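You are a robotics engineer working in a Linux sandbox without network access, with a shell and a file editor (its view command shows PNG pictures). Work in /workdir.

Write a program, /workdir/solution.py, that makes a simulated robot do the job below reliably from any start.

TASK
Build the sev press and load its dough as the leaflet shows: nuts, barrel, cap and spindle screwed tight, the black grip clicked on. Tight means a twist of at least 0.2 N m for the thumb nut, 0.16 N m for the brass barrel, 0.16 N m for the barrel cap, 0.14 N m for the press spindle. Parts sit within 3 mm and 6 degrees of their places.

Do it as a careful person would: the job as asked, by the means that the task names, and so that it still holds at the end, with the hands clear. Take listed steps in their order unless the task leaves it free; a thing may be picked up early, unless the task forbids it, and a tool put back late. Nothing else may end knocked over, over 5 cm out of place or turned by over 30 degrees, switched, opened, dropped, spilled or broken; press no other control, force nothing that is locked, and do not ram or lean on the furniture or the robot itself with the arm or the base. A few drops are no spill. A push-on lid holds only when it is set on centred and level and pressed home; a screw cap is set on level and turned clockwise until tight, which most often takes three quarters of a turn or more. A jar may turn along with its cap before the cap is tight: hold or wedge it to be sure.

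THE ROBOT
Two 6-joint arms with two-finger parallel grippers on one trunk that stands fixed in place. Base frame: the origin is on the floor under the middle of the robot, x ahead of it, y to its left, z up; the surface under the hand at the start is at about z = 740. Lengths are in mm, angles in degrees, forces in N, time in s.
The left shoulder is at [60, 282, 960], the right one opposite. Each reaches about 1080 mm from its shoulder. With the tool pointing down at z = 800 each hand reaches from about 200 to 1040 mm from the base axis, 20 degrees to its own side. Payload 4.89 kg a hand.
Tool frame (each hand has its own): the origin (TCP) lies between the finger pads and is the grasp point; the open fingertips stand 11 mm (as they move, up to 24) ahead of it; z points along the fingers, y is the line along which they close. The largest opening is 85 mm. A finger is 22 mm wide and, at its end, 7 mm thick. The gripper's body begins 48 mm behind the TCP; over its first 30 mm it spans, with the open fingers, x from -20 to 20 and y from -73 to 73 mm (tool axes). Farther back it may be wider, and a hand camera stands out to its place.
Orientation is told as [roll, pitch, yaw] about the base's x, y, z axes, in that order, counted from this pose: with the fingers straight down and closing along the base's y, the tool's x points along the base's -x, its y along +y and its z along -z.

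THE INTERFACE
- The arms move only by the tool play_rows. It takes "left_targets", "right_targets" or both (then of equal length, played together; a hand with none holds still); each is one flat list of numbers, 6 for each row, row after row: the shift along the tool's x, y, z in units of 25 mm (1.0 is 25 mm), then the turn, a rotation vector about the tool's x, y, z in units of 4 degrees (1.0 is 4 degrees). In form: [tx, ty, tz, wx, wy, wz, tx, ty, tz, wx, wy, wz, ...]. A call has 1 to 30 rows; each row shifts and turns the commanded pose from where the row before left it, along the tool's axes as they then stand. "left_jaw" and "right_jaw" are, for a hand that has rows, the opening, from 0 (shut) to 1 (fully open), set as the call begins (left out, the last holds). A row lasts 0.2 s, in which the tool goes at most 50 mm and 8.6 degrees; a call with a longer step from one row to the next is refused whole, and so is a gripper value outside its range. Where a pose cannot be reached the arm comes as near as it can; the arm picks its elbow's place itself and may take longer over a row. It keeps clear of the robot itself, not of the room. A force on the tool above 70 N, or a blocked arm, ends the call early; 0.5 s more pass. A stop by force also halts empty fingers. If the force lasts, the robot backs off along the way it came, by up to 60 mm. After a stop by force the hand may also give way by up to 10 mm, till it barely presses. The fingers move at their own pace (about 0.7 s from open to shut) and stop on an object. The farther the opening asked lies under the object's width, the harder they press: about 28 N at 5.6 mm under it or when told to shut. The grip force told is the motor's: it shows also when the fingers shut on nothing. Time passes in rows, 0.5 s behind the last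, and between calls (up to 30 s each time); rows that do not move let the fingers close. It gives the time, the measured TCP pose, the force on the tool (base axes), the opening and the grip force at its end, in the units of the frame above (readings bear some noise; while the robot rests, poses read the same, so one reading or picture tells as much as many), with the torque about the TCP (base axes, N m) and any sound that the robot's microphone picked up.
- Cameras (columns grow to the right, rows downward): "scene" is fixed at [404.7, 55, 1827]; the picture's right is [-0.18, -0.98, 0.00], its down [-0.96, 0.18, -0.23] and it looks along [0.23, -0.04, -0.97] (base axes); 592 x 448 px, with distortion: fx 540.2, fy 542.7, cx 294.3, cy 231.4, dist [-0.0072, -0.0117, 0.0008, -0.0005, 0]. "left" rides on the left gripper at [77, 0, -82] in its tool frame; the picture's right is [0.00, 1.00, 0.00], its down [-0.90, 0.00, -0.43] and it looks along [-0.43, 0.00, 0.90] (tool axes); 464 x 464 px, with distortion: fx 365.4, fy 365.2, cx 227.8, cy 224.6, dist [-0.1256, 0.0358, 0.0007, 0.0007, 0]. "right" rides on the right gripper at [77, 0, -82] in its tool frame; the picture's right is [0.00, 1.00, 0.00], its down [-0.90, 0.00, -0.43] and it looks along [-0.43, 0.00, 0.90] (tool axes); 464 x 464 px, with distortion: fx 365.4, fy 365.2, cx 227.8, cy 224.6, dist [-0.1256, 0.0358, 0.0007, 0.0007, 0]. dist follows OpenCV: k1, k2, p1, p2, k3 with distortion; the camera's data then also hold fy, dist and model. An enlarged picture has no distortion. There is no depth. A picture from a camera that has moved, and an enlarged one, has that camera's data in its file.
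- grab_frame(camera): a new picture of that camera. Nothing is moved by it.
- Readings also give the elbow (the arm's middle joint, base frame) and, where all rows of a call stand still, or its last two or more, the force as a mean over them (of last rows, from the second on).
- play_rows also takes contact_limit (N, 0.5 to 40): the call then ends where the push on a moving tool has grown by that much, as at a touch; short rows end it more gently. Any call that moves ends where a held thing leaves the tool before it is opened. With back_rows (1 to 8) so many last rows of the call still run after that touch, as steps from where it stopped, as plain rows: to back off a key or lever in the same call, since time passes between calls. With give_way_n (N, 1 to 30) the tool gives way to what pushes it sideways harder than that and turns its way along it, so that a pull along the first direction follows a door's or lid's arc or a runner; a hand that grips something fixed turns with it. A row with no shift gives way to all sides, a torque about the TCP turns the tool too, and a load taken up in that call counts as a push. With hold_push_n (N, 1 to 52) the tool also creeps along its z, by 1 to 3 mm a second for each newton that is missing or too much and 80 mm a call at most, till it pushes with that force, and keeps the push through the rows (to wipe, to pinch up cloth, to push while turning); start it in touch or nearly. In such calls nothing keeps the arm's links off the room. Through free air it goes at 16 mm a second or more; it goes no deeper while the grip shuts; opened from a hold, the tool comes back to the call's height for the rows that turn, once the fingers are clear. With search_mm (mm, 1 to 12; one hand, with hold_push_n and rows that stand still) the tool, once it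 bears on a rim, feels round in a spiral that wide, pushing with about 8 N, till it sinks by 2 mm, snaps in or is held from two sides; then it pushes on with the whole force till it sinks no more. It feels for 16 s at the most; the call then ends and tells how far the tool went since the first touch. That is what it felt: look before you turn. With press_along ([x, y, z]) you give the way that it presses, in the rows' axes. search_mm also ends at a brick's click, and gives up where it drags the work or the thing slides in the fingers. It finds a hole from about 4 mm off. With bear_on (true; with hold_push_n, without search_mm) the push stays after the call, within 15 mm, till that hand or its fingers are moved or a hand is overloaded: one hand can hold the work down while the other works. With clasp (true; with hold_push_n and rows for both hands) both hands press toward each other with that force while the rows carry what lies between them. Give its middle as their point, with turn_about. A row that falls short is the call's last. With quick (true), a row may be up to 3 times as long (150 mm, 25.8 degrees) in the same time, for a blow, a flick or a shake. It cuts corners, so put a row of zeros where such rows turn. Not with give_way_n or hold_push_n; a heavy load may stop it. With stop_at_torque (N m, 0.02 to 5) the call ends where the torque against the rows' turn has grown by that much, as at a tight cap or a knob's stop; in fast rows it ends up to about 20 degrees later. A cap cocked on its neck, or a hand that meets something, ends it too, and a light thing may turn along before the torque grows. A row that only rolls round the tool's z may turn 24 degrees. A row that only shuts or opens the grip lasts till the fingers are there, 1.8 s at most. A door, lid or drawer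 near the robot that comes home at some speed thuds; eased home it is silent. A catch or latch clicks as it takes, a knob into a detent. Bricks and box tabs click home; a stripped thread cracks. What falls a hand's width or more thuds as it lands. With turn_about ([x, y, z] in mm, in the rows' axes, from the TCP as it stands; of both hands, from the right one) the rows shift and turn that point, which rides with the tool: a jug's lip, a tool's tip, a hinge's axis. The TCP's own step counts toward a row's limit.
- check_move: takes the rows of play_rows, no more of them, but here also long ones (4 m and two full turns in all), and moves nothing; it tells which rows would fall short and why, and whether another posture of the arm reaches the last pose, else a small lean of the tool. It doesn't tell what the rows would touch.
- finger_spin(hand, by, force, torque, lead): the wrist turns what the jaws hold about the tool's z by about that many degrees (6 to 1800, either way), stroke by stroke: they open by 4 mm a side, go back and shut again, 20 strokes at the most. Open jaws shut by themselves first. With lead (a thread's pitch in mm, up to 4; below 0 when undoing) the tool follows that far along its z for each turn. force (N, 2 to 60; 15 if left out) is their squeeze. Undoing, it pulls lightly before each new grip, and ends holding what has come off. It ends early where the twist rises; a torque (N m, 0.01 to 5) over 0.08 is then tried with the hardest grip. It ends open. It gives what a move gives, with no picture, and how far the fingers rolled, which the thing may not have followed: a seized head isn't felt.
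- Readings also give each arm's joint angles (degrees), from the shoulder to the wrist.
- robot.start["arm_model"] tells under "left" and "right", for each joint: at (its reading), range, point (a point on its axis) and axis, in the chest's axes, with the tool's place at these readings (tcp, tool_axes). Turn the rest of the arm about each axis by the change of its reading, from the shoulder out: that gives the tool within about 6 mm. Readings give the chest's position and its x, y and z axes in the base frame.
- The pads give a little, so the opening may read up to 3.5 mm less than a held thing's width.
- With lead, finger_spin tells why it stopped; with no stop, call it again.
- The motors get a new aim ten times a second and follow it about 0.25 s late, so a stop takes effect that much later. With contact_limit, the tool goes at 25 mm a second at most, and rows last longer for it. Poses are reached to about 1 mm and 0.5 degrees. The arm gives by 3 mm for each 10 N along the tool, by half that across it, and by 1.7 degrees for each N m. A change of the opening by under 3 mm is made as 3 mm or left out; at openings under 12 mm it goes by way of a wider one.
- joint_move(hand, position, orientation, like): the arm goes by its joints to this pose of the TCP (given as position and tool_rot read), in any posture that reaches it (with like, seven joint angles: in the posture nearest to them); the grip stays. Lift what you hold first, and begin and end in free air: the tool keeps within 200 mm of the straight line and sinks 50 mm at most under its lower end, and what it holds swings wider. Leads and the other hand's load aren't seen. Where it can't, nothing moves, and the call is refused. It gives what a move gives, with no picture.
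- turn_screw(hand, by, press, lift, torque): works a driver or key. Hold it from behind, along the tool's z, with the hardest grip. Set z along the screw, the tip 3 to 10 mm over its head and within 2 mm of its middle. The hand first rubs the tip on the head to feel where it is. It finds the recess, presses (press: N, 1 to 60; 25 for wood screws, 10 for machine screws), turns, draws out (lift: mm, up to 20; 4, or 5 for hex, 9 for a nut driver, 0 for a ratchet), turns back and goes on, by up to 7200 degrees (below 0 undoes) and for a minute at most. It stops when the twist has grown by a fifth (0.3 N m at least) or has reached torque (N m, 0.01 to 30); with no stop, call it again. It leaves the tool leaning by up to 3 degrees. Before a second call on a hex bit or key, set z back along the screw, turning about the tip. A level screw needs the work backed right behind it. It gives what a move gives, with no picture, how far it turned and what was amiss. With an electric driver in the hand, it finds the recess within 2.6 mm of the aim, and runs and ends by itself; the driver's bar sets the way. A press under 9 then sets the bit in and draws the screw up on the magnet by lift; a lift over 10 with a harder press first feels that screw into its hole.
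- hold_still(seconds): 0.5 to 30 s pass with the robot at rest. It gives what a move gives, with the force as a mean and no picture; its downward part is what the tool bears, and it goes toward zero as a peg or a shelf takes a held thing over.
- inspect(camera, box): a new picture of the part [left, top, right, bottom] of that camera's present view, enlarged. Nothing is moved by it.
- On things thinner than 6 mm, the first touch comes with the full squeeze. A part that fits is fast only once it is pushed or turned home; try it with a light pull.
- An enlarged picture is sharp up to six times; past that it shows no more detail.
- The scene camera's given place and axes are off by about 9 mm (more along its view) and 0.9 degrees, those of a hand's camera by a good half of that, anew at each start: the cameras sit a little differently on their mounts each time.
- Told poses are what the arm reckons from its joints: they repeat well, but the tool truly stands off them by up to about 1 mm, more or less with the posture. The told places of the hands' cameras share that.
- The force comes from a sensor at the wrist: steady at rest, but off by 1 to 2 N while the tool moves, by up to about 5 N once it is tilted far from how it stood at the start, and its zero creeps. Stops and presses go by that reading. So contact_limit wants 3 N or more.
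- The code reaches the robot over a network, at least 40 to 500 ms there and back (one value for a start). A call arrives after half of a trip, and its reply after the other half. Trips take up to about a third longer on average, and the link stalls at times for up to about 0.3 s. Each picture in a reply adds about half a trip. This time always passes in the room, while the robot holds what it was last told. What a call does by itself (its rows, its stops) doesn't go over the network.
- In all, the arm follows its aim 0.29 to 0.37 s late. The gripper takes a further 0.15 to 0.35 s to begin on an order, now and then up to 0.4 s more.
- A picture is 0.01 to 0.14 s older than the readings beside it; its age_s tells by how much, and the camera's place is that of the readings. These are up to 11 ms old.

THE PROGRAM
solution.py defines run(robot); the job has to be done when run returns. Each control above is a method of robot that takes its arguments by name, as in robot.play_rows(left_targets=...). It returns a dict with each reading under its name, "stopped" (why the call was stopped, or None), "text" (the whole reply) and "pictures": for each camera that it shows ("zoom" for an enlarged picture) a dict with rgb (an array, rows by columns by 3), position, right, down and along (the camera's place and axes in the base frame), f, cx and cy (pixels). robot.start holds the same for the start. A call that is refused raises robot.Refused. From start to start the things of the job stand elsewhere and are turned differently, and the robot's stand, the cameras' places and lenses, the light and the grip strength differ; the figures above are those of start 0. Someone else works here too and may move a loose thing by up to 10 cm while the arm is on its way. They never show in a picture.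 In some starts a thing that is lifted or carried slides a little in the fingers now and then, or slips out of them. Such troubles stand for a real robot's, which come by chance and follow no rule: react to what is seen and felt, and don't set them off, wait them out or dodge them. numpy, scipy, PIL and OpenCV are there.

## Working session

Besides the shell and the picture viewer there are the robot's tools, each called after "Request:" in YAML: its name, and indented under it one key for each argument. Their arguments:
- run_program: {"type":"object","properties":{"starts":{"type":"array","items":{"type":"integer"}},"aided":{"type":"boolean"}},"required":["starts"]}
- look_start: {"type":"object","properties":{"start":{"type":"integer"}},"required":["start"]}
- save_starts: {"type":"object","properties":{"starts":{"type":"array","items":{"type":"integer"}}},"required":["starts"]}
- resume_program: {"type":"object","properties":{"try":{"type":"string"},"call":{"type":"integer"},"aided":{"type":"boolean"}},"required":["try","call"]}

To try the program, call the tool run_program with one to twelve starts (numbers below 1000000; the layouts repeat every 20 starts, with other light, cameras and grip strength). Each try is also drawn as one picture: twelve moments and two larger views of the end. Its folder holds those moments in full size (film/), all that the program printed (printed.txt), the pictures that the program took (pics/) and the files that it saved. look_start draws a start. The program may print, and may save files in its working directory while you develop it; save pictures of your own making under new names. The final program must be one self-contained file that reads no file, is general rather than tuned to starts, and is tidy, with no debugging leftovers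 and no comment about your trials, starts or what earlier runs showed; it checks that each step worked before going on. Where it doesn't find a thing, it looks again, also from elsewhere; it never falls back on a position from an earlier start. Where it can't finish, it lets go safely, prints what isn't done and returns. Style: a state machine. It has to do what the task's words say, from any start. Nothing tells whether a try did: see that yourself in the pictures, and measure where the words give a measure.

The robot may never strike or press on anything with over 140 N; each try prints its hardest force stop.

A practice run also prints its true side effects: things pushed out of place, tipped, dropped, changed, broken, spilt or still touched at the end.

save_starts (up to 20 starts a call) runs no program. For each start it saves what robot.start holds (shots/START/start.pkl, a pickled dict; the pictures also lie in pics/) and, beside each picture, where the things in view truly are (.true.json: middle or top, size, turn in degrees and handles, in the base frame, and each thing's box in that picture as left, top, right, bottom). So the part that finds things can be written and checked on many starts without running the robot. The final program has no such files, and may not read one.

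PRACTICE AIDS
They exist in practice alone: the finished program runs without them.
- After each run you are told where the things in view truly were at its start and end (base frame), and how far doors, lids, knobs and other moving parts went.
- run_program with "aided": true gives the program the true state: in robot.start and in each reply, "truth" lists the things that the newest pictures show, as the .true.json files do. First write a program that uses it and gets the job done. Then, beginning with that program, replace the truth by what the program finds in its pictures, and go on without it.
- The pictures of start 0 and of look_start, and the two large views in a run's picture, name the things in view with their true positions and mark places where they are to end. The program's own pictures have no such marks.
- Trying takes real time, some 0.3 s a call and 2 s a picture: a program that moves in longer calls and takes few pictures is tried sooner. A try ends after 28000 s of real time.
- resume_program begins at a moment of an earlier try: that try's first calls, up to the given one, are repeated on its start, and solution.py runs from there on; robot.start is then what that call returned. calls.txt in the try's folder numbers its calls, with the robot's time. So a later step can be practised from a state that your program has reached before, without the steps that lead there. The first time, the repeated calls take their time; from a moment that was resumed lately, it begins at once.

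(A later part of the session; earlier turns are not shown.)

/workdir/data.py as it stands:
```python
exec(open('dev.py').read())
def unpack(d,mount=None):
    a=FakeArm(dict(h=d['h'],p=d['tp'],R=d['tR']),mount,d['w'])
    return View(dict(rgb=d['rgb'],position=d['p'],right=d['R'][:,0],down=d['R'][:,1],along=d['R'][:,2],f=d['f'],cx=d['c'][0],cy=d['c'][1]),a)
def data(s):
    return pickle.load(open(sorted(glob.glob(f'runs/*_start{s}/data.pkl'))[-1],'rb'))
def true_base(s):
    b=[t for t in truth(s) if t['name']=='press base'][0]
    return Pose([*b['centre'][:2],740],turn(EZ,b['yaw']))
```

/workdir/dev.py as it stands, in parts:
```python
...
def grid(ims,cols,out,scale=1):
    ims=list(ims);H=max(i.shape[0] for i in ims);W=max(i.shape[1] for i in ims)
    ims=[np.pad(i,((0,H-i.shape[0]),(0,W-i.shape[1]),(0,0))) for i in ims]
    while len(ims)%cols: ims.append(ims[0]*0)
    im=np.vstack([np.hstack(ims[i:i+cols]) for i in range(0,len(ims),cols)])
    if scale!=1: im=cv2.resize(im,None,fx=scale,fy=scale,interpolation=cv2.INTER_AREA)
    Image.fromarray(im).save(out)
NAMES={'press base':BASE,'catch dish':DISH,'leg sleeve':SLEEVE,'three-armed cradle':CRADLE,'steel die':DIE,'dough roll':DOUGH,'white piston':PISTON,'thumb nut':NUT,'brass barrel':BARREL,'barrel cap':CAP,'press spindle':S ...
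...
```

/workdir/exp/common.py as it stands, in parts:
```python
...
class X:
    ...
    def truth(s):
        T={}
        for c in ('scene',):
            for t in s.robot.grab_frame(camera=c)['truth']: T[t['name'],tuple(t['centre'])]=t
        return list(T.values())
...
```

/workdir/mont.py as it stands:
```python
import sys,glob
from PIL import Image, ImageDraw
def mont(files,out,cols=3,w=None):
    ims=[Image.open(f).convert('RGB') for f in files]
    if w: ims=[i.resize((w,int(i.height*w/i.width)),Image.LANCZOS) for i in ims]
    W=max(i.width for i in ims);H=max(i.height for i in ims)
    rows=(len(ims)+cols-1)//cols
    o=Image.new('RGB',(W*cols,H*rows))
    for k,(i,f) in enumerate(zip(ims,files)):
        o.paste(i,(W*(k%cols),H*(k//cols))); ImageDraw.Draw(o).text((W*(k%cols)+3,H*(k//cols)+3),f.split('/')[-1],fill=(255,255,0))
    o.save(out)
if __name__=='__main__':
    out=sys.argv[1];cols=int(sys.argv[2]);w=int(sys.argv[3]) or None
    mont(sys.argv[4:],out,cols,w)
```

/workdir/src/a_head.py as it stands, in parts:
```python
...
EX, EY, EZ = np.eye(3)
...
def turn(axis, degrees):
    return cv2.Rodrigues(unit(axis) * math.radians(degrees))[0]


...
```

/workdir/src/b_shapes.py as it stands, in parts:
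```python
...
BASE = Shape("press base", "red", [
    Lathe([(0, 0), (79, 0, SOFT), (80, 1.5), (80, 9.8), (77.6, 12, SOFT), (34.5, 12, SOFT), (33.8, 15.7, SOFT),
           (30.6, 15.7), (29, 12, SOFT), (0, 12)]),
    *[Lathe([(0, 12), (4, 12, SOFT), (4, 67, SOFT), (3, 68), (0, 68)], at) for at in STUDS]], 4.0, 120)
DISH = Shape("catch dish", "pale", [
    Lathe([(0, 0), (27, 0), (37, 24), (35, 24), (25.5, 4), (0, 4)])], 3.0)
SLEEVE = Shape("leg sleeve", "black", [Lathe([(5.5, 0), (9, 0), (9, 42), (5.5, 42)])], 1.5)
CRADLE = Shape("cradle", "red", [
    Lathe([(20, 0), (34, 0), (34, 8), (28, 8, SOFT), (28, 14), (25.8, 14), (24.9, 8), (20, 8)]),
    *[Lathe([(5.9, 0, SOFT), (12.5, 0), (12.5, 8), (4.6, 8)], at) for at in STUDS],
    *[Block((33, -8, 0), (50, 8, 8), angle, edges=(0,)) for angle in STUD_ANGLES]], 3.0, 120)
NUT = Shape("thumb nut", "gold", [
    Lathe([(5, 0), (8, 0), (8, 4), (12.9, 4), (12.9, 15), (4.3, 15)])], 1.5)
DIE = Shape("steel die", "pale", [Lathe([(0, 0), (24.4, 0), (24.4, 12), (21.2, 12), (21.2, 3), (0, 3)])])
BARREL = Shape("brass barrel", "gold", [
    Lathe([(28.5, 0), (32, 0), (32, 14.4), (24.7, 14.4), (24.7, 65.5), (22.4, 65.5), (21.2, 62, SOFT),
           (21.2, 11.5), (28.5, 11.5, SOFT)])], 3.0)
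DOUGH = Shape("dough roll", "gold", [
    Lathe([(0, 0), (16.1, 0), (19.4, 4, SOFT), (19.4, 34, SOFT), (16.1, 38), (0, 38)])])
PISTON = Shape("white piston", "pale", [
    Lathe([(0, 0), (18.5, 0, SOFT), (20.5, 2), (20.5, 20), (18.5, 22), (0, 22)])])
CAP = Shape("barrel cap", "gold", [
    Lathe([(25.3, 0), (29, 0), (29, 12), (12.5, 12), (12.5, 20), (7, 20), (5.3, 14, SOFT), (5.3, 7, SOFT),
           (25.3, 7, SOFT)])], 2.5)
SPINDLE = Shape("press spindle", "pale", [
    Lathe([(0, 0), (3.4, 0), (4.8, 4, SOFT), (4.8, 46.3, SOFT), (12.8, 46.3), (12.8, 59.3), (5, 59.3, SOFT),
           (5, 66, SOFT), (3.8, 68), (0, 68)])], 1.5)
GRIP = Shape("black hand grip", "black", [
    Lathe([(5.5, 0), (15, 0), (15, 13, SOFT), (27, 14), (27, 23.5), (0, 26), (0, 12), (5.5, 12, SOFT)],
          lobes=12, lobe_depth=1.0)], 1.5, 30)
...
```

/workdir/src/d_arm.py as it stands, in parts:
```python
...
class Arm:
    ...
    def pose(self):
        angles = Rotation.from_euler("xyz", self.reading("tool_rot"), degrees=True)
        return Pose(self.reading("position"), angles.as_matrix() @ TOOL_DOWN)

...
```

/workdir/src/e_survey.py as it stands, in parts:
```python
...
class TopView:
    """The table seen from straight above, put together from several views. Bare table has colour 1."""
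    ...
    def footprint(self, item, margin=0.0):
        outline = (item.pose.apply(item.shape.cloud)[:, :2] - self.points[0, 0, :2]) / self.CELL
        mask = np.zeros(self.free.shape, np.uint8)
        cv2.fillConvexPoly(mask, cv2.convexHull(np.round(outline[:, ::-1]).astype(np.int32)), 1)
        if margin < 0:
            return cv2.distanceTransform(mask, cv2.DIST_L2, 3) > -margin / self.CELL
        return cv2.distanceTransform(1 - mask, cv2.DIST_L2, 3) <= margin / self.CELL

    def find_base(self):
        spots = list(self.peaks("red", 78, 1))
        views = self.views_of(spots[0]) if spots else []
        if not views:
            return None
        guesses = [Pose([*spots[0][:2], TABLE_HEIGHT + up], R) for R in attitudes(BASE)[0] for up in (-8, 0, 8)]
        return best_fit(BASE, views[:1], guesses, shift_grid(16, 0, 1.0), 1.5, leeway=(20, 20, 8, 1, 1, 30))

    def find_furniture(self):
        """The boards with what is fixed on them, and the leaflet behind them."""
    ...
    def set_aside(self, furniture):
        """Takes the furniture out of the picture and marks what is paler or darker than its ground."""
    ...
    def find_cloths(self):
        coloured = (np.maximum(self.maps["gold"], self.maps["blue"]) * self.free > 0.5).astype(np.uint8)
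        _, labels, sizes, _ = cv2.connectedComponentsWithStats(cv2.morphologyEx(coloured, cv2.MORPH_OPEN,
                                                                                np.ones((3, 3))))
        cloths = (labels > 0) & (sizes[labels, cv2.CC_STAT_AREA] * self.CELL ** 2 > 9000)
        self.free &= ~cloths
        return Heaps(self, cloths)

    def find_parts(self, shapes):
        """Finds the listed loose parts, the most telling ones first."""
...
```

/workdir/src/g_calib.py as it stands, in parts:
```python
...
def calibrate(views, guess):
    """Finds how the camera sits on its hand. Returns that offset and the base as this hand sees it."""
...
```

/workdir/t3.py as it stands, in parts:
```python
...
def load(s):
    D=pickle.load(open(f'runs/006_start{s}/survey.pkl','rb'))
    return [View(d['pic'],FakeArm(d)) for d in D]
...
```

Request:
run_program:
  starts: [2,3,13,14,15,16,18,12]

```text
start 2: the program ran to its end; ended at 69 s after 55 calls; force stops 0; side effects: none; picture: runs/013_start2/film.png
truly, at the start (base frame, mm): press base middle [638.0, 153.0, 774.0], turned -87.0 degrees; catch dish middle [692.0, 313.0, 761.0], turned 34.0 degrees; leg sleeve middle [587.0, 284.0, 770.0], turned -89.0 degrees; leg sleeve middle [558.0, 456.0, 770.0], turned 138.0 degrees; leg sleeve middle [614.0, 436.0, 770.0], turned 21.0 degrees; three-armed cradle middle [722.0, 470.0, 760.0], turned -114.0 degrees; steel die middle [490.0, -24.0, 753.0], turned -50.0 degrees; dough roll middle [609.0, -247.0, 768.0], turned 87.0 degrees; white piston middle [606.0, -44.0, 760.0], turned 139.0 degrees; thumb nut middle [527.0, 282.0, 756.0], turned -89.0 degrees; thumb nut middle [526.0, 342.0, 756.0], turned -89.0 degrees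; thumb nut middle [514.0, 434.0, 756.0], turned -53.0 degrees; brass barrel middle [685.0, -227.0, 782.0], turned -153.0 degrees; barrel cap middle [540.0, -135.0, 759.0], turned -90.0 degrees; press spindle middle [720.0, -45.0, 783.0], turned -90.0 degrees; black hand grip middle [380.0, -166.0, 753.0], turned 109.0 degrees
truly, at the end (base frame, mm): press base middle [638.0, 153.0, 774.0], turned -87.0 degrees; catch dish middle [692.0, 313.0, 761.0], turned 34.0 degrees; leg sleeve middle [587.0, 284.0, 770.0], turned -89.0 degrees; leg sleeve middle [558.0, 456.0, 770.0], turned 138.0 degrees; leg sleeve middle [614.0, 436.0, 770.0], turned 21.0 degrees; three-armed cradle middle [722.0, 470.0, 760.0], turned -114.0 degrees; steel die middle [490.0, -24.0, 753.0], turned -50.0 degrees; dough roll middle [609.0, -247.0, 768.0], turned 87.0 degrees; white piston middle [606.0, -44.0, 760.0], turned 139.0 degrees; thumb nut middle [527.0, 282.0, 756.0], turned -89.0 degrees; thumb nut middle [526.0, 342.0, 756.0], turned -89.0 degrees; thumb nut middle [514.0, 434.0, 756.0], turned -53.0 degrees; brass barrel middle [685.0, -227.0, 782.0], turned -153.0 degrees; barrel cap middle [540.0, -135.0, 759.0], turned -90.0 degrees; press spindle middle [720.0, -45.0, 783.0], turned -90.0 degrees; black hand grip middle [380.0, -166.0, 753.0], turned 109.0 degrees
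left 5 0.85 [637.9 152.3 739.4] [ 3.8 -0.5 -5.1] t 28.6
right 5 0.83 [637.1 151.9 740.1] [0.1 2.1 0.1] t 56.9

start 3: the program ran to its end; ended at 81 s after 55 calls; force stops 0; side effects: none; picture: runs/013_start3/film.png
truly, at the start (base frame, mm): press base middle [688.0, 155.0, 774.0], turned -4.0 degrees; catch dish middle [736.0, 317.0, 761.0], turned 144.0 degrees; leg sleeve middle [635.0, 290.0, 770.0], turned -90.0 degrees; leg sleeve middle [661.0, 507.0, 770.0], turned -95.0 degrees; leg sleeve middle [614.0, 392.0, 770.0], turned 154.0 degrees; three-armed cradle middle [772.0, 473.0, 762.0], turned 114.0 degrees; steel die middle [540.0, -27.0, 754.0], turned 51.0 degrees; dough roll middle [761.0, -155.0, 768.0], turned -171.0 degrees; white piston middle [624.0, -25.0, 760.0], turned -10.0 degrees; thumb nut middle [575.0, 290.0, 756.0], turned -90.0 degrees; thumb nut middle [575.0, 350.0, 756.0], turned -90.0 degrees; thumb nut middle [575.0, 410.0, 756.0], turned -90.0 degrees; brass barrel middle [783.0, -228.0, 782.0], turned 78.0 degrees; barrel cap middle [577.0, -120.0, 759.0], turned 65.0 degrees; press spindle middle [703.0, -289.0, 750.0], turned -89.0 degrees; black hand grip middle [449.0, -247.0, 753.0], turned -105.0 degrees
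truly, at the end (base frame, mm): press base middle [688.0, 155.0, 774.0], turned -4.0 degrees; catch dish middle [736.0, 317.0, 761.0], turned 144.0 degrees; leg sleeve middle [635.0, 290.0, 770.0], turned -90.0 degrees; leg sleeve middle [661.0, 507.0, 770.0], turned -95.0 degrees; leg sleeve middle [614.0, 392.0, 770.0], turned 154.0 degrees; three-armed cradle middle [772.0, 473.0, 762.0], turned 114.0 degrees; steel die middle [540.0, -27.0, 754.0], turned 51.0 degrees; dough roll middle [761.0, -155.0, 768.0], turned -171.0 degrees; white piston middle [624.0, -25.0, 760.0], turned -10.0 degrees; thumb nut middle [575.0, 290.0, 756.0], turned -90.0 degrees; thumb nut middle [575.0, 350.0, 756.0], turned -90.0 degrees; thumb nut middle [575.0, 410.0, 756.0], turned -90.0 degrees; brass barrel middle [783.0, -228.0, 782.0], turned 78.0 degrees; barrel cap middle [577.0, -120.0, 759.0], turned 65.0 degrees; press spindle middle [703.0, -289.0, 750.0], turned -89.0 degrees; black hand grip middle [449.0, -247.0, 753.0], turned -105.0 degrees
left 5 0.84 [687.3 155.2 739.2] [0.5 2.  9.8] t 34.2
right 5 0.83 [688.1 156.  740.7] [ 0.7 -1.3  4.9] t 66.1

start 13: the program ran to its end; ended at 74 s after 59 calls; force stops 0; side effects: none; picture: runs/013_start13/film.png
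truly, at the start (base frame, mm): press base middle [675.0, 2.0, 774.0], turned -94.0 degrees; catch dish middle [765.0, 210.0, 761.0], turned -90.0 degrees; leg sleeve middle [664.0, 192.0, 770.0], turned 177.0 degrees; leg sleeve middle [587.0, 366.0, 770.0], turned -172.0 degrees; leg sleeve middle [639.0, 383.0, 770.0], turned 113.0 degrees; three-armed cradle middle [753.0, 364.0, 763.0], turned -136.0 degrees; steel die middle [585.0, -145.0, 755.0], turned -90.0 degrees; dough roll middle [744.0, -348.0, 768.0], turned 124.0 degrees; white piston middle [675.0, -145.0, 760.0], turned -90.0 degrees; thumb nut middle [600.0, 209.0, 756.0], turned -4.0 degrees; thumb nut middle [575.0, 250.0, 756.0], turned -90.0 degrees; thumb nut middle [575.0, 310.0, 756.0], turned -90.0 degrees; brass barrel middle [801.0, -240.0, 782.0], turned 73.0 degrees; barrel cap middle [601.0, -221.0, 759.0], turned -69.0 degrees; press spindle middle [749.0, -134.0, 759.0], turned 5.0 degrees; black hand grip middle [536.0, -344.0, 759.0], turned 145.0 degrees
truly, at the end (base frame, mm): press base middle [675.0, 2.0, 774.0], turned -94.0 degrees; catch dish middle [765.0, 210.0, 761.0], turned -90.0 degrees; leg sleeve middle [664.0, 192.0, 770.0], turned 177.0 degrees; leg sleeve middle [587.0, 366.0, 770.0], turned -172.0 degrees; leg sleeve middle [639.0, 383.0, 770.0], turned 113.0 degrees; three-armed cradle middle [753.0, 364.0, 763.0], turned -136.0 degrees; steel die middle [585.0, -145.0, 755.0], turned -90.0 degrees; dough roll middle [744.0, -348.0, 768.0], turned 124.0 degrees; white piston middle [675.0, -145.0, 760.0], turned -90.0 degrees; thumb nut middle [600.0, 209.0, 756.0], turned -4.0 degrees; thumb nut middle [575.0, 250.0, 756.0], turned -90.0 degrees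; thumb nut middle [575.0, 310.0, 756.0], turned -90.0 degrees; brass barrel middle [801.0, -240.0, 782.0], turned 73.0 degrees; barrel cap middle [601.0, -221.0, 759.0], turned -69.0 degrees; press spindle middle [749.0, -134.0, 759.0], turned 5.0 degrees; black hand grip middle [536.0, -344.0, 759.0], turned 145.0 degrees
left 5 0.88 [674.9   2.9 739.9] [-1.2  1.1 -3.4] t 28.3
right 5 0.88 [674.4   3.4 739.8] [2.4 0.3 4.1] t 57.0

start 14: the program ran to its end; ended at 75 s after 63 calls; force stops 0; side effects: none; picture: runs/013_start14/film.png
truly, at the start (base frame, mm): press base middle [619.0, 5.0, 774.0], turned -94.0 degrees; catch dish middle [715.0, 160.0, 761.0], turned -90.0 degrees; leg sleeve middle [629.0, 158.0, 770.0], turned -52.0 degrees; leg sleeve middle [598.0, 334.0, 770.0], turned -86.0 degrees; leg sleeve middle [584.0, 283.0, 770.0], turned -148.0 degrees; three-armed cradle middle [727.0, 337.0, 761.0], turned 82.0 degrees; steel die middle [488.0, -173.0, 753.0], turned -17.0 degrees; dough roll middle [643.0, -313.0, 768.0], turned -111.0 degrees; white piston middle [550.0, -428.0, 758.0], turned 84.0 degrees; thumb nut middle [525.0, 140.0, 756.0], turned -90.0 degrees; thumb nut middle [525.0, 200.0, 756.0], turned -90.0 degrees; thumb nut middle [501.0, 334.0, 756.0], turned 135.0 degrees; brass barrel middle [778.0, -320.0, 779.0], turned 11.0 degrees; barrel cap middle [540.0, -285.0, 759.0], turned -90.0 degrees; press spindle middle [738.0, -156.0, 754.0], turned 34.0 degrees; black hand grip middle [406.0, -321.0, 753.0], turned 16.0 degrees
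truly, at the end (base frame, mm): press base middle [619.0, 5.0, 774.0], turned -94.0 degrees; catch dish middle [715.0, 160.0, 761.0], turned -90.0 degrees; leg sleeve middle [629.0, 158.0, 770.0], turned -52.0 degrees; leg sleeve middle [598.0, 334.0, 770.0], turned -86.0 degrees; leg sleeve middle [584.0, 283.0, 770.0], turned -148.0 degrees; three-armed cradle middle [727.0, 337.0, 761.0], turned 82.0 degrees; dough roll middle [643.0, -313.0, 768.0], turned -111.0 degrees; thumb nut middle [525.0, 140.0, 756.0], turned -90.0 degrees; thumb nut middle [525.0, 200.0, 756.0], turned -90.0 degrees; thumb nut middle [501.0, 334.0, 756.0], turned 135.0 degrees; brass barrel middle [778.0, -320.0, 779.0], turned 11.0 degrees; press spindle middle [738.0, -156.0, 754.0], turned 34.0 degrees; barrel board middle [630.0, -285.0, 754.0], turned -90.0 degrees; sev press leaflet middle [892.0, -9.0, 873.0], turned -91.0 degrees; blue napkin middle [592.0, 568.0, 765.0], its own corners [[550.0, 576.0, 741.0], [588.0, 678.0, 741.0], [542.0, 587.0, 789.0], [657.0, 444.0, 743.0]], 21% lying open; leg board middle [630.0, 245.0, 748.0], turned -90.0 degrees
left 5 0.87 [619.2   5.2 739.6] [-2.5 -2.1  6.3] t 28.1
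right 5 0.84 [618.3   5.3 740.8] [ 6.1 -6.6  4.5] t 54.2

start 15: the program ran to its end; ended at 96 s after 59 calls; force stops 0; side effects: none; picture: runs/013_start15/film.png
truly, at the start (base frame, mm): press base middle [708.0, 114.0, 774.0], turned -91.0 degrees; catch dish middle [765.0, 260.0, 761.0], turned -90.0 degrees; leg sleeve middle [652.0, 245.0, 770.0], turned -168.0 degrees; leg sleeve middle [614.0, 439.0, 770.0], turned -152.0 degrees; leg sleeve middle [589.0, 394.0, 770.0], turned -176.0 degrees; three-armed cradle middle [794.0, 415.0, 759.0], turned 18.0 degrees; steel die middle [548.0, -88.0, 755.0], turned -1.0 degrees; dough roll middle [752.0, -204.0, 768.0], turned -110.0 degrees; white piston middle [675.0, -95.0, 760.0], turned -90.0 degrees; thumb nut middle [586.0, 222.0, 756.0], turned 44.0 degrees; thumb nut middle [575.0, 300.0, 756.0], turned -90.0 degrees; thumb nut middle [517.0, 379.0, 747.0], turned 64.0 degrees; brass barrel middle [772.0, -299.0, 782.0], turned 179.0 degrees; barrel cap middle [565.0, -190.0, 759.0], turned 169.0 degrees; press spindle middle [610.0, -56.0, 757.0], turned 76.0 degrees; black hand grip middle [450.0, -230.0, 753.0], turned 11.0 degrees
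truly, at the end (base frame, mm): press base middle [708.0, 114.0, 774.0], turned -91.0 degrees; catch dish middle [765.0, 260.0, 761.0], turned -90.0 degrees; leg sleeve middle [652.0, 245.0, 770.0], turned -168.0 degrees; leg sleeve middle [614.0, 439.0, 770.0], turned -152.0 degrees; leg sleeve middle [589.0, 394.0, 770.0], turned -176.0 degrees; three-armed cradle middle [794.0, 415.0, 759.0], turned 18.0 degrees; steel die middle [548.0, -88.0, 755.0], turned -1.0 degrees; dough roll middle [752.0, -204.0, 768.0], turned -110.0 degrees; white piston middle [675.0, -95.0, 760.0], turned -90.0 degrees; thumb nut middle [586.0, 222.0, 756.0], turned 44.0 degrees; thumb nut middle [575.0, 300.0, 756.0], turned -90.0 degrees; thumb nut middle [517.0, 379.0, 747.0], turned 64.0 degrees; brass barrel middle [772.0, -299.0, 782.0], turned 179.0 degrees; barrel cap middle [565.0, -190.0, 759.0], turned 169.0 degrees; press spindle middle [610.0, -56.0, 757.0], turned 76.0 degrees; black hand grip middle [450.0, -230.0, 753.0], turned 11.0 degrees
left 5 0.86 [708.6 114.8 739.6] [-0.9 -3.1 14. ] t 39.0
right 5 0.85 [708.5 115.  739.8] [-0.7 -3.8  5. ] t 80.8

start 16: the program ran to its end; ended at 74 s after 63 calls; force stops 0; side effects: none; picture: runs/013_start16/film.png
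truly, at the start (base frame, mm): press base middle [703.0, 129.0, 774.0], turned 90.0 degrees; catch dish middle [654.0, 494.0, 761.0], turned -97.0 degrees; leg sleeve middle [695.0, 559.0, 748.0], turned 3.0 degrees; leg sleeve middle [823.0, 497.0, 770.0], turned 52.0 degrees; leg sleeve middle [674.0, 365.0, 770.0], turned 75.0 degrees; three-armed cradle middle [780.0, 399.0, 764.0], turned 1.0 degrees; steel die middle [635.0, -45.0, 755.0], turned -90.0 degrees; dough roll middle [717.0, -255.0, 768.0], turned -173.0 degrees; white piston middle [725.0, -45.0, 760.0], turned -90.0 degrees; thumb nut middle [625.0, 290.0, 756.0], turned -90.0 degrees; thumb nut middle [625.0, 350.0, 756.0], turned -90.0 degrees; thumb nut middle [587.0, 424.0, 752.0], turned 9.0 degrees; brass barrel middle [752.0, -135.0, 782.0], turned -61.0 degrees; barrel cap middle [663.0, -155.0, 759.0], turned -10.0 degrees; press spindle middle [845.0, 2.0, 754.0], turned 81.0 degrees; black hand grip middle [551.0, -256.0, 753.0], turned -38.0 degrees
truly, at the end (base frame, mm): press base middle [703.0, 129.0, 774.0], turned 90.0 degrees; catch dish middle [654.0, 494.0, 761.0], turned -97.0 degrees; leg sleeve middle [695.0, 559.0, 748.0], turned 3.0 degrees; leg sleeve middle [823.0, 497.0, 770.0], turned 52.0 degrees; leg sleeve middle [674.0, 365.0, 770.0], turned 75.0 degrees; three-armed cradle middle [780.0, 399.0, 764.0], turned 1.0 degrees; steel die middle [635.0, -45.0, 755.0], turned -90.0 degrees; dough roll middle [717.0, -255.0, 768.0], turned -173.0 degrees; white piston middle [725.0, -45.0, 760.0], turned -90.0 degrees; thumb nut middle [625.0, 290.0, 756.0], turned -90.0 degrees; thumb nut middle [625.0, 350.0, 756.0], turned -90.0 degrees; thumb nut middle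 [587.0, 424.0, 752.0], turned 9.0 degrees; brass barrel middle [752.0, -135.0, 782.0], turned -61.0 degrees; barrel cap middle [663.0, -155.0, 759.0], turned -10.0 degrees; press spindle middle [845.0, 2.0, 754.0], turned 81.0 degrees; black hand grip middle [551.0, -256.0, 753.0], turned -38.0 degrees
left 5 0.88 [703.3 129.  739.1] [  1.1   1.8 -10.4] t 26.4
right 5 0.86 [704.4 128.  739.9] [0.4 0.8 7.6] t 62.0

start 18: the program ran to its end; ended at 68 s after 59 calls; force stops 0; side effects: none; picture: runs/013_start18/film.png
truly, at the start (base frame, mm): press base middle [657.0, 94.0, 774.0], turned -82.0 degrees; catch dish middle [716.0, 262.0, 761.0], turned -90.0 degrees; leg sleeve middle [564.0, 223.0, 770.0], turned -86.0 degrees; leg sleeve middle [651.0, 263.0, 770.0], turned 7.0 degrees; leg sleeve middle [543.0, 357.0, 770.0], turned -52.0 degrees; three-armed cradle middle [670.0, 433.0, 763.0], turned -84.0 degrees; steel die middle [492.0, -104.0, 754.0], turned -32.0 degrees; dough roll middle [590.0, -272.0, 768.0], turned 134.0 degrees; white piston middle [658.0, -95.0, 760.0], turned 55.0 degrees; thumb nut middle [526.0, 241.0, 756.0], turned -90.0 degrees; thumb nut middle [525.0, 301.0, 756.0], turned -90.0 degrees; thumb nut middle [567.0, 473.0, 756.0], turned 156.0 degrees; brass barrel middle [776.0, -179.0, 780.0], turned -92.0 degrees; barrel cap middle [540.0, -185.0, 759.0], turned -90.0 degrees; press spindle middle [731.0, -47.0, 754.0], turned 110.0 degrees; black hand grip middle [371.0, -246.0, 753.0], turned -6.0 degrees
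truly, at the end (base frame, mm): press base middle [657.0, 94.0, 774.0], turned -82.0 degrees; catch dish middle [716.0, 262.0, 761.0], turned -90.0 degrees; leg sleeve middle [564.0, 223.0, 770.0], turned -86.0 degrees; leg sleeve middle [651.0, 263.0, 770.0], turned 7.0 degrees; leg sleeve middle [543.0, 357.0, 770.0], turned -52.0 degrees; three-armed cradle middle [670.0, 433.0, 763.0], turned -84.0 degrees; steel die middle [492.0, -104.0, 754.0], turned -32.0 degrees; dough roll middle [590.0, -272.0, 768.0], turned 134.0 degrees; white piston middle [658.0, -95.0, 760.0], turned 55.0 degrees; thumb nut middle [526.0, 241.0, 756.0], turned -90.0 degrees; thumb nut middle [525.0, 301.0, 756.0], turned -90.0 degrees; thumb nut middle [567.0, 473.0, 756.0], turned 156.0 degrees; brass barrel middle [776.0, -179.0, 780.0], turned -92.0 degrees; barrel cap middle [540.0, -185.0, 759.0], turned -90.0 degrees; press spindle middle [731.0, -47.0, 754.0], turned 110.0 degrees; black hand grip middle [371.0, -246.0, 753.0], turned -6.0 degrees
left 5 0.85 [657.3  95.  739.7] [-4.3  6.4  6.3] t 25.9
right 5 0.88 [657.5  94.4 740.3] [-6.  -0.9  0.2] t 51.8

start 12: the program ran to its end; ended at 71 s after 55 calls; force stops 0; side effects: none; picture: runs/013_start12/film.png
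truly, at the start (base frame, mm): press base middle [616.0, 105.0, 774.0], turned -96.0 degrees; catch dish middle [715.0, 260.0, 761.0], turned -90.0 degrees; leg sleeve middle [636.0, 255.0, 770.0], turned -94.0 degrees; leg sleeve middle [585.0, 295.0, 770.0], turned -90.0 degrees; leg sleeve middle [550.0, 392.0, 770.0], turned 124.0 degrees; three-armed cradle middle [722.0, 445.0, 762.0], turned 1.0 degrees; steel die middle [489.0, -107.0, 753.0], turned 141.0 degrees; dough roll middle [549.0, -296.0, 768.0], turned -26.0 degrees; white piston middle [625.0, -95.0, 760.0], turned -90.0 degrees; thumb nut middle [525.0, 240.0, 756.0], turned -90.0 degrees; thumb nut middle [525.0, 300.0, 756.0], turned -90.0 degrees; thumb nut middle [498.0, 401.0, 756.0], turned 28.0 degrees; brass barrel middle [732.0, -301.0, 782.0], turned -168.0 degrees; barrel cap middle [540.0, -185.0, 759.0], turned -90.0 degrees; press spindle middle [720.0, -95.0, 783.0], turned -90.0 degrees; black hand grip middle [430.0, -203.0, 753.0], turned -75.0 degrees
truly, at the end (base frame, mm): press base middle [616.0, 105.0, 774.0], turned -96.0 degrees; catch dish middle [715.0, 260.0, 761.0], turned -90.0 degrees; leg sleeve middle [636.0, 255.0, 770.0], turned -94.0 degrees; leg sleeve middle [585.0, 295.0, 770.0], turned -90.0 degrees; leg sleeve middle [550.0, 392.0, 770.0], turned 124.0 degrees; three-armed cradle middle [722.0, 445.0, 762.0], turned 1.0 degrees; steel die middle [489.0, -107.0, 753.0], turned 141.0 degrees; dough roll middle [549.0, -296.0, 768.0], turned -26.0 degrees; white piston middle [625.0, -95.0, 760.0], turned -90.0 degrees; thumb nut middle [525.0, 240.0, 756.0], turned -90.0 degrees; thumb nut middle [525.0, 300.0, 756.0], turned -90.0 degrees; thumb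 nut middle [498.0, 401.0, 756.0], turned 28.0 degrees; brass barrel middle [732.0, -301.0, 782.0], turned -168.0 degrees; barrel cap middle [540.0, -185.0, 759.0], turned -90.0 degrees; press spindle middle [720.0, -95.0, 783.0], turned -90.0 degrees; black hand grip middle [430.0, -203.0, 753.0], turned -75.0 degrees
left 5 0.87 [616.8 104.4 739.5] [-0.2 -1.1  5.7] t 29.8
right 5 0.86 [616.  104.7 740.6] [-2.  -4.4 -3.3] t 57.8
```

```bash
cd /workdir && cat >> data.py <<'E'
LAYOUTS=[0,1,2,3,6,10,12,13,14,15,16,18]
LOOSE=[DISH,SLEEVE,SLEEVE,SLEEVE,CRADLE,NUT,NUT,NUT,DIE,BARREL,DOUGH,PISTON,CAP,SPINDLE,GRIP]
def mounts(s):
    f=f'v/mount{s}.pkl'
    if not os.path.exists(f):
        D=data(s);pickle.dump({h:calibrate([unpack(d) for d in D['cal',h]],true_base(s))[0] for h in('left','right')},open(f,'wb'))
    return pickle.load(open(f,'rb'))
def survey(s):
    M=mounts(s);return [unpack(d,M[d['h']]) for d in data(s)['survey']]
def true_middle(t):
    c=np.array(t['centre'])
    return c-turn(EZ,t['yaw'])@[0,15,0] if 'cradle' in t['name'] else c
def report(s,parts):
    out=[]
    for t in truth(s):
        sh=NAMES.get(t['name'])
        if sh in(None,BASE): continue
        c=[p for p in parts if p.shape is sh]
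        if not c: out.append(f'{sh.name} MISSING');continue
        p=min(c,key=lambda p:np.linalg.norm(p.middle-true_middle(t)));e=np.linalg.norm(p.middle-true_middle(t))
        dt=min(abs(p.pose.tilt-t['tilt']),abs(180-p.pose.tilt-t['tilt']) if sh in(SLEEVE,DOUGH,PISTON) else 999)
        out.append(f"{sh.name.split()[-1]} {p.score*100:.0f}"+(f"[e{e:.0f} t{p.pose.tilt:.0f}/{t['tilt']}]" if e>5 or dt>8 else ''))
    print('   ',' '.join(out))
E
cat > t7.py <<'E'
exec(open('data.py').read())
import sys
ims=[]
for s in map(int,sys.argv[1:]):
    vs=survey(s);t=time.time()
    tv=TopView(vs);t1=time.time();base=tv.find_base();F=tv.find_furniture();tv.set_aside(F);H=tv.find_cloths();tv.free&=~tv.footprint(base,3);t2=time.time()
    im=(np.clip(tv.colours*150,0,255)).astype(np.uint8);im[~tv.free]//=2
    im2=np.dstack([tv.maps['pale'],np.maximum(tv.maps['gold'],tv.maps['red']*.5),tv.maps['black']])*255*tv.free[...,None]
    parts=tv.find_parts(LOOSE)
    print(s,'t',round(t1-t,1),round(t2-t1,1),round(time.time()-t2,1))
    report(s,parts)
    for p in parts+F:
        for c in cv2.findContours(tv.footprint(p).astype(np.uint8),0,1)[0]: cv2.polylines(im,[c],1,(0,255,0))
    grid([im[::-1,::-1],im2.astype(np.uint8)[::-1,::-1]],2,f'v/top{s}.png')
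E
export OMP_NUM_THREADS=1 OPENBLAS_NUM_THREADS=1; (python t7.py 0 1 2 3 6 10 > v/o1.txt 2>&1 & python t7.py 12 13 14 15 16 18 > v/o2.txt 2>&1; wait); cat v/o1.txt v/o2.txt
```

```text
0 t 1.7 1.3 20.1
    dish 64 sleeve 61 sleeve 61[e36 t0/0] sleeve 61 cradle 65 die 86[e2 t180/0] roll 73 piston 79 nut 77 nut 74 nut 74[e157 t1/90] barrel 80 cap 79 spindle 40[e197 t68/79] grip 71
1 t 1.7 1.3 23.1
    dish 68 sleeve 66 sleeve 65 sleeve 67 cradle 70 die 76[e2 t179/0] roll 60 piston 85 nut 50[e5 t11/90] nut 75 nut 78 barrel 60 cap 63 press spindle MISSING grip 68
2 t 1.5 0.9 11.0
    dish 65 sleeve 61 sleeve 56 sleeve 61 cradle 62 die 62 roll 71 piston 83 nut 72 nut 74 nut 76 barrel 71 cap 68 spindle 50[e569 t3/0] grip 77[e3 t12/0]
3 t 1.4 0.9 12.7
    dish 73 sleeve 64 sleeve 59 sleeve 64 cradle 64 die 60[e4 t175/20] roll 68 piston 81 nut 77 nut 79 nut 80 barrel 71 cap 71 spindle 51 grip 72
6 t 1.6 0.9 11.0
    dish 69 sleeve 80[e2 t81/90] sleeve 65 sleeve 65 cradle 69 die 85[e1 t179/0] roll 71 piston 86 nut 76 nut 78 nut 79 barrel 77 cap 72 spindle 59 grip 72[e1 t10/0]
10 t 1.4 0.9 6.0
    dish 68 sleeve 65 sleeve 66 sleeve 66 cradle 65 die 85[e2 t179/0] roll 78 piston 78 nut 77 nut 76 nut 76 barrel 77 cap 74 spindle 45[e505 t6/79] grip 72
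12 t 1.6 1.1 10.0
    dish 74 sleeve 72 sleeve 74 sleeve 70 cradle 71 die 64[e5 t175/19] roll 69 piston 79 nut 79 nut 79 nut 81 barrel 73 cap 72 spindle 67[e811 t15/0] grip 75
13 t 2.1 1.6 18.1
    dish 68 sleeve 60 sleeve 61 sleeve 68 cradle 69 die 88[e1 t180/0] roll 72 piston 81 nut 80 nut 79 nut 78 barrel 78 cap 79 spindle 41[e88 t84/80] grip 67[e5 t9/29]
14 t 2.0 1.2 11.7
    dish 70 sleeve 64 sleeve 63 sleeve 61 cradle 66 die 63[e2 t163/18] roll 61 piston 81[e1148 t96/24] nut 78 nut 76 nut 72 barrel 60 cap 76 spindle 63[e497 t6/94] grip 88
15 t 1.4 0.9 8.1
    dish 70 sleeve 66 sleeve 65 sleeve 68 cradle 67 die 81[e1 t179/0] roll 70 piston 79 nut 76 nut 76 nut 80[e3 t4/180] barrel 76 cap 75 spindle 56 grip 75
16 t 1.5 0.9 8.2
    dish 76 sleeve 80[e2 t81/90] sleeve 60 sleeve 74 cradle 73 die 86[e2 t179/0] roll 67 piston 86 nut 81 nut 80 nut 65[e5 t4/45] barrel 78 cap 72 spindle 51 grip 73
18 t 1.4 0.9 14.0
    dish 66 sleeve 59 sleeve 61 sleeve 62 cradle 68 die 65[e6 t174/22] roll 78 piston 79 nut 75 nut 73 nut 81 barrel 61 cap 78 spindle 58 grip 77
```

```bash
cd /workdir && python mont.py v/a.png 1 0 v/top0.png v/top1.png v/top2.png v/top14.png
```

```text
(no output)
```

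View /workdir/v/a.png

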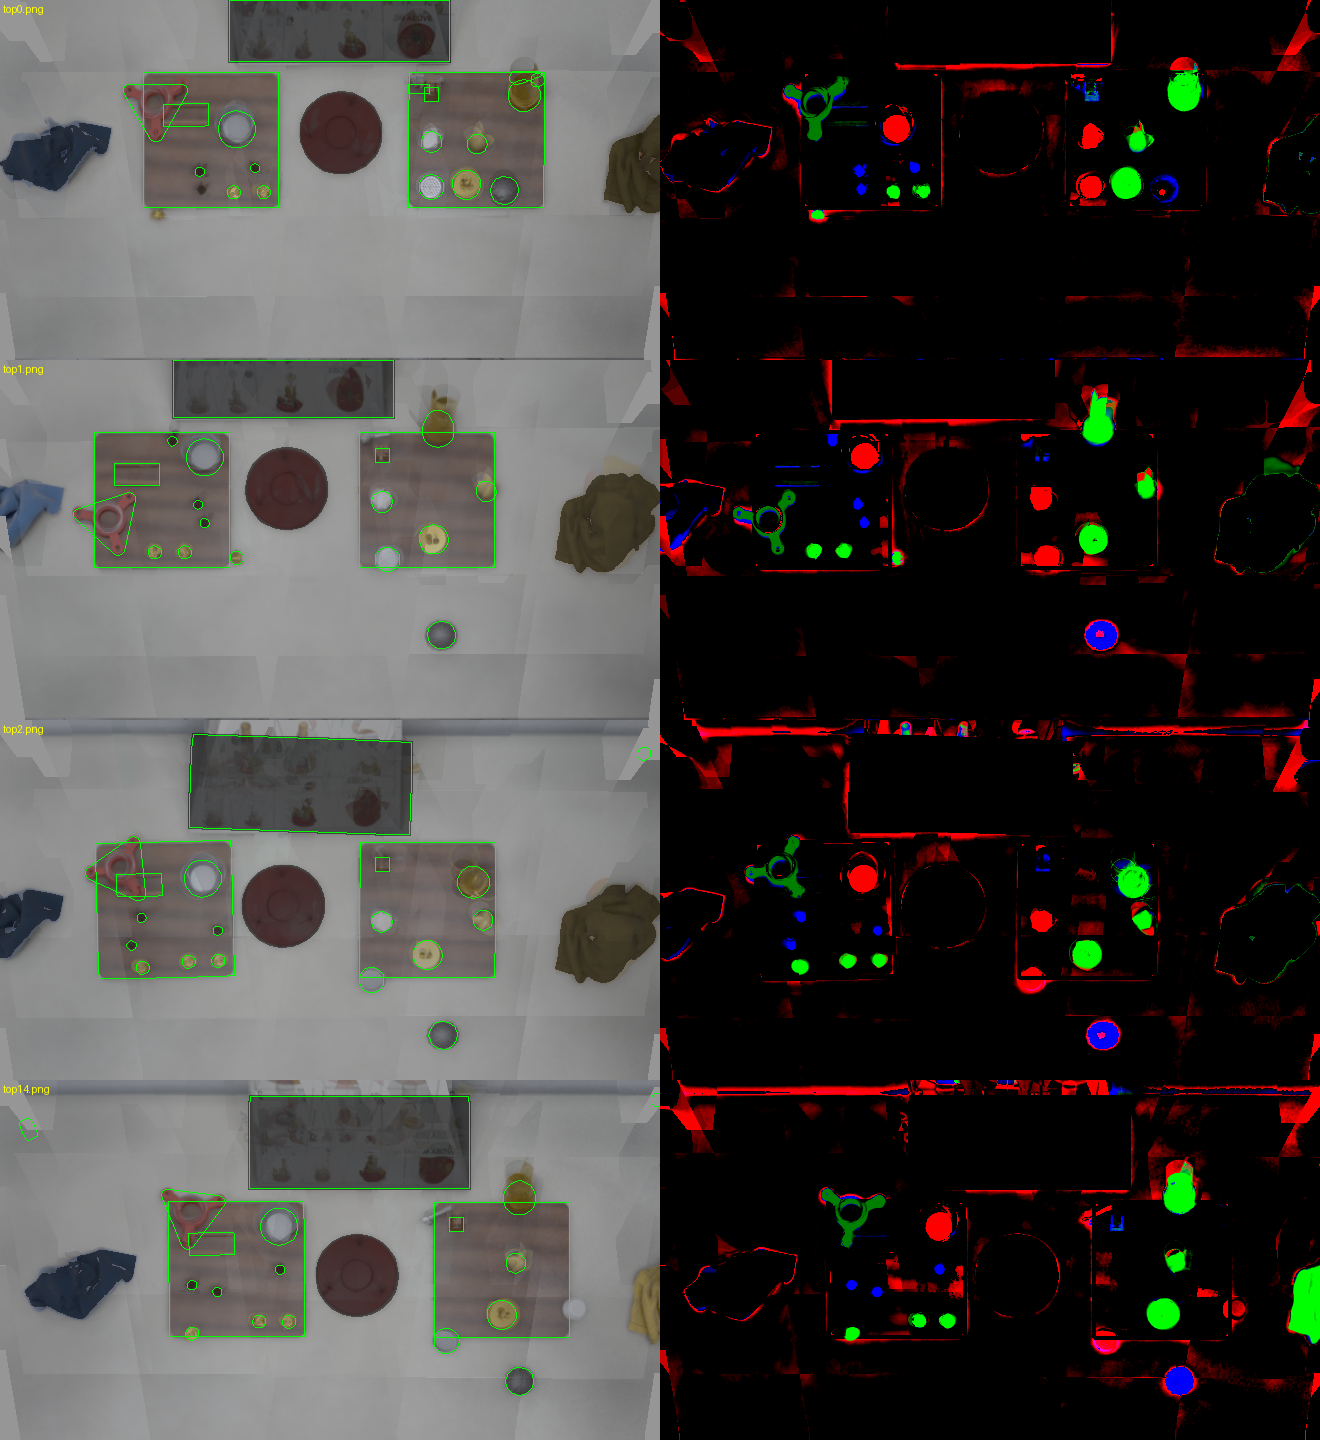

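```bash
cd /workdir && cat > t12.py <<'E'
exec(open('data.py').read())
ims=[]
for s in (0,1,2,13,14,15,16,18):
    for t,L in data(s)['close']:
        if ('nut' in t['name'] and (t['tilt']>2 or s==2)) or ('die' in t['name'] and s in(0,2,14)) or 'grip' in t['name'] or 'piston' in t['name'] or ('spindle' in t['name'] and s in(2,13)):
            for d in L:
                im=cv2.resize((np.sqrt(d['rgb']/255.)*255).astype(np.uint8),(240,240),interpolation=cv2.INTER_AREA)
                cv2.putText(im,f"{s} {t['name'].split()[-1]} {t['tilt']}",(2,12),0,.45,(255,0,0));ims.append(im)
grid(ims,6,'v/a.png')
E
python t12.py
```

```text
(no output)
```

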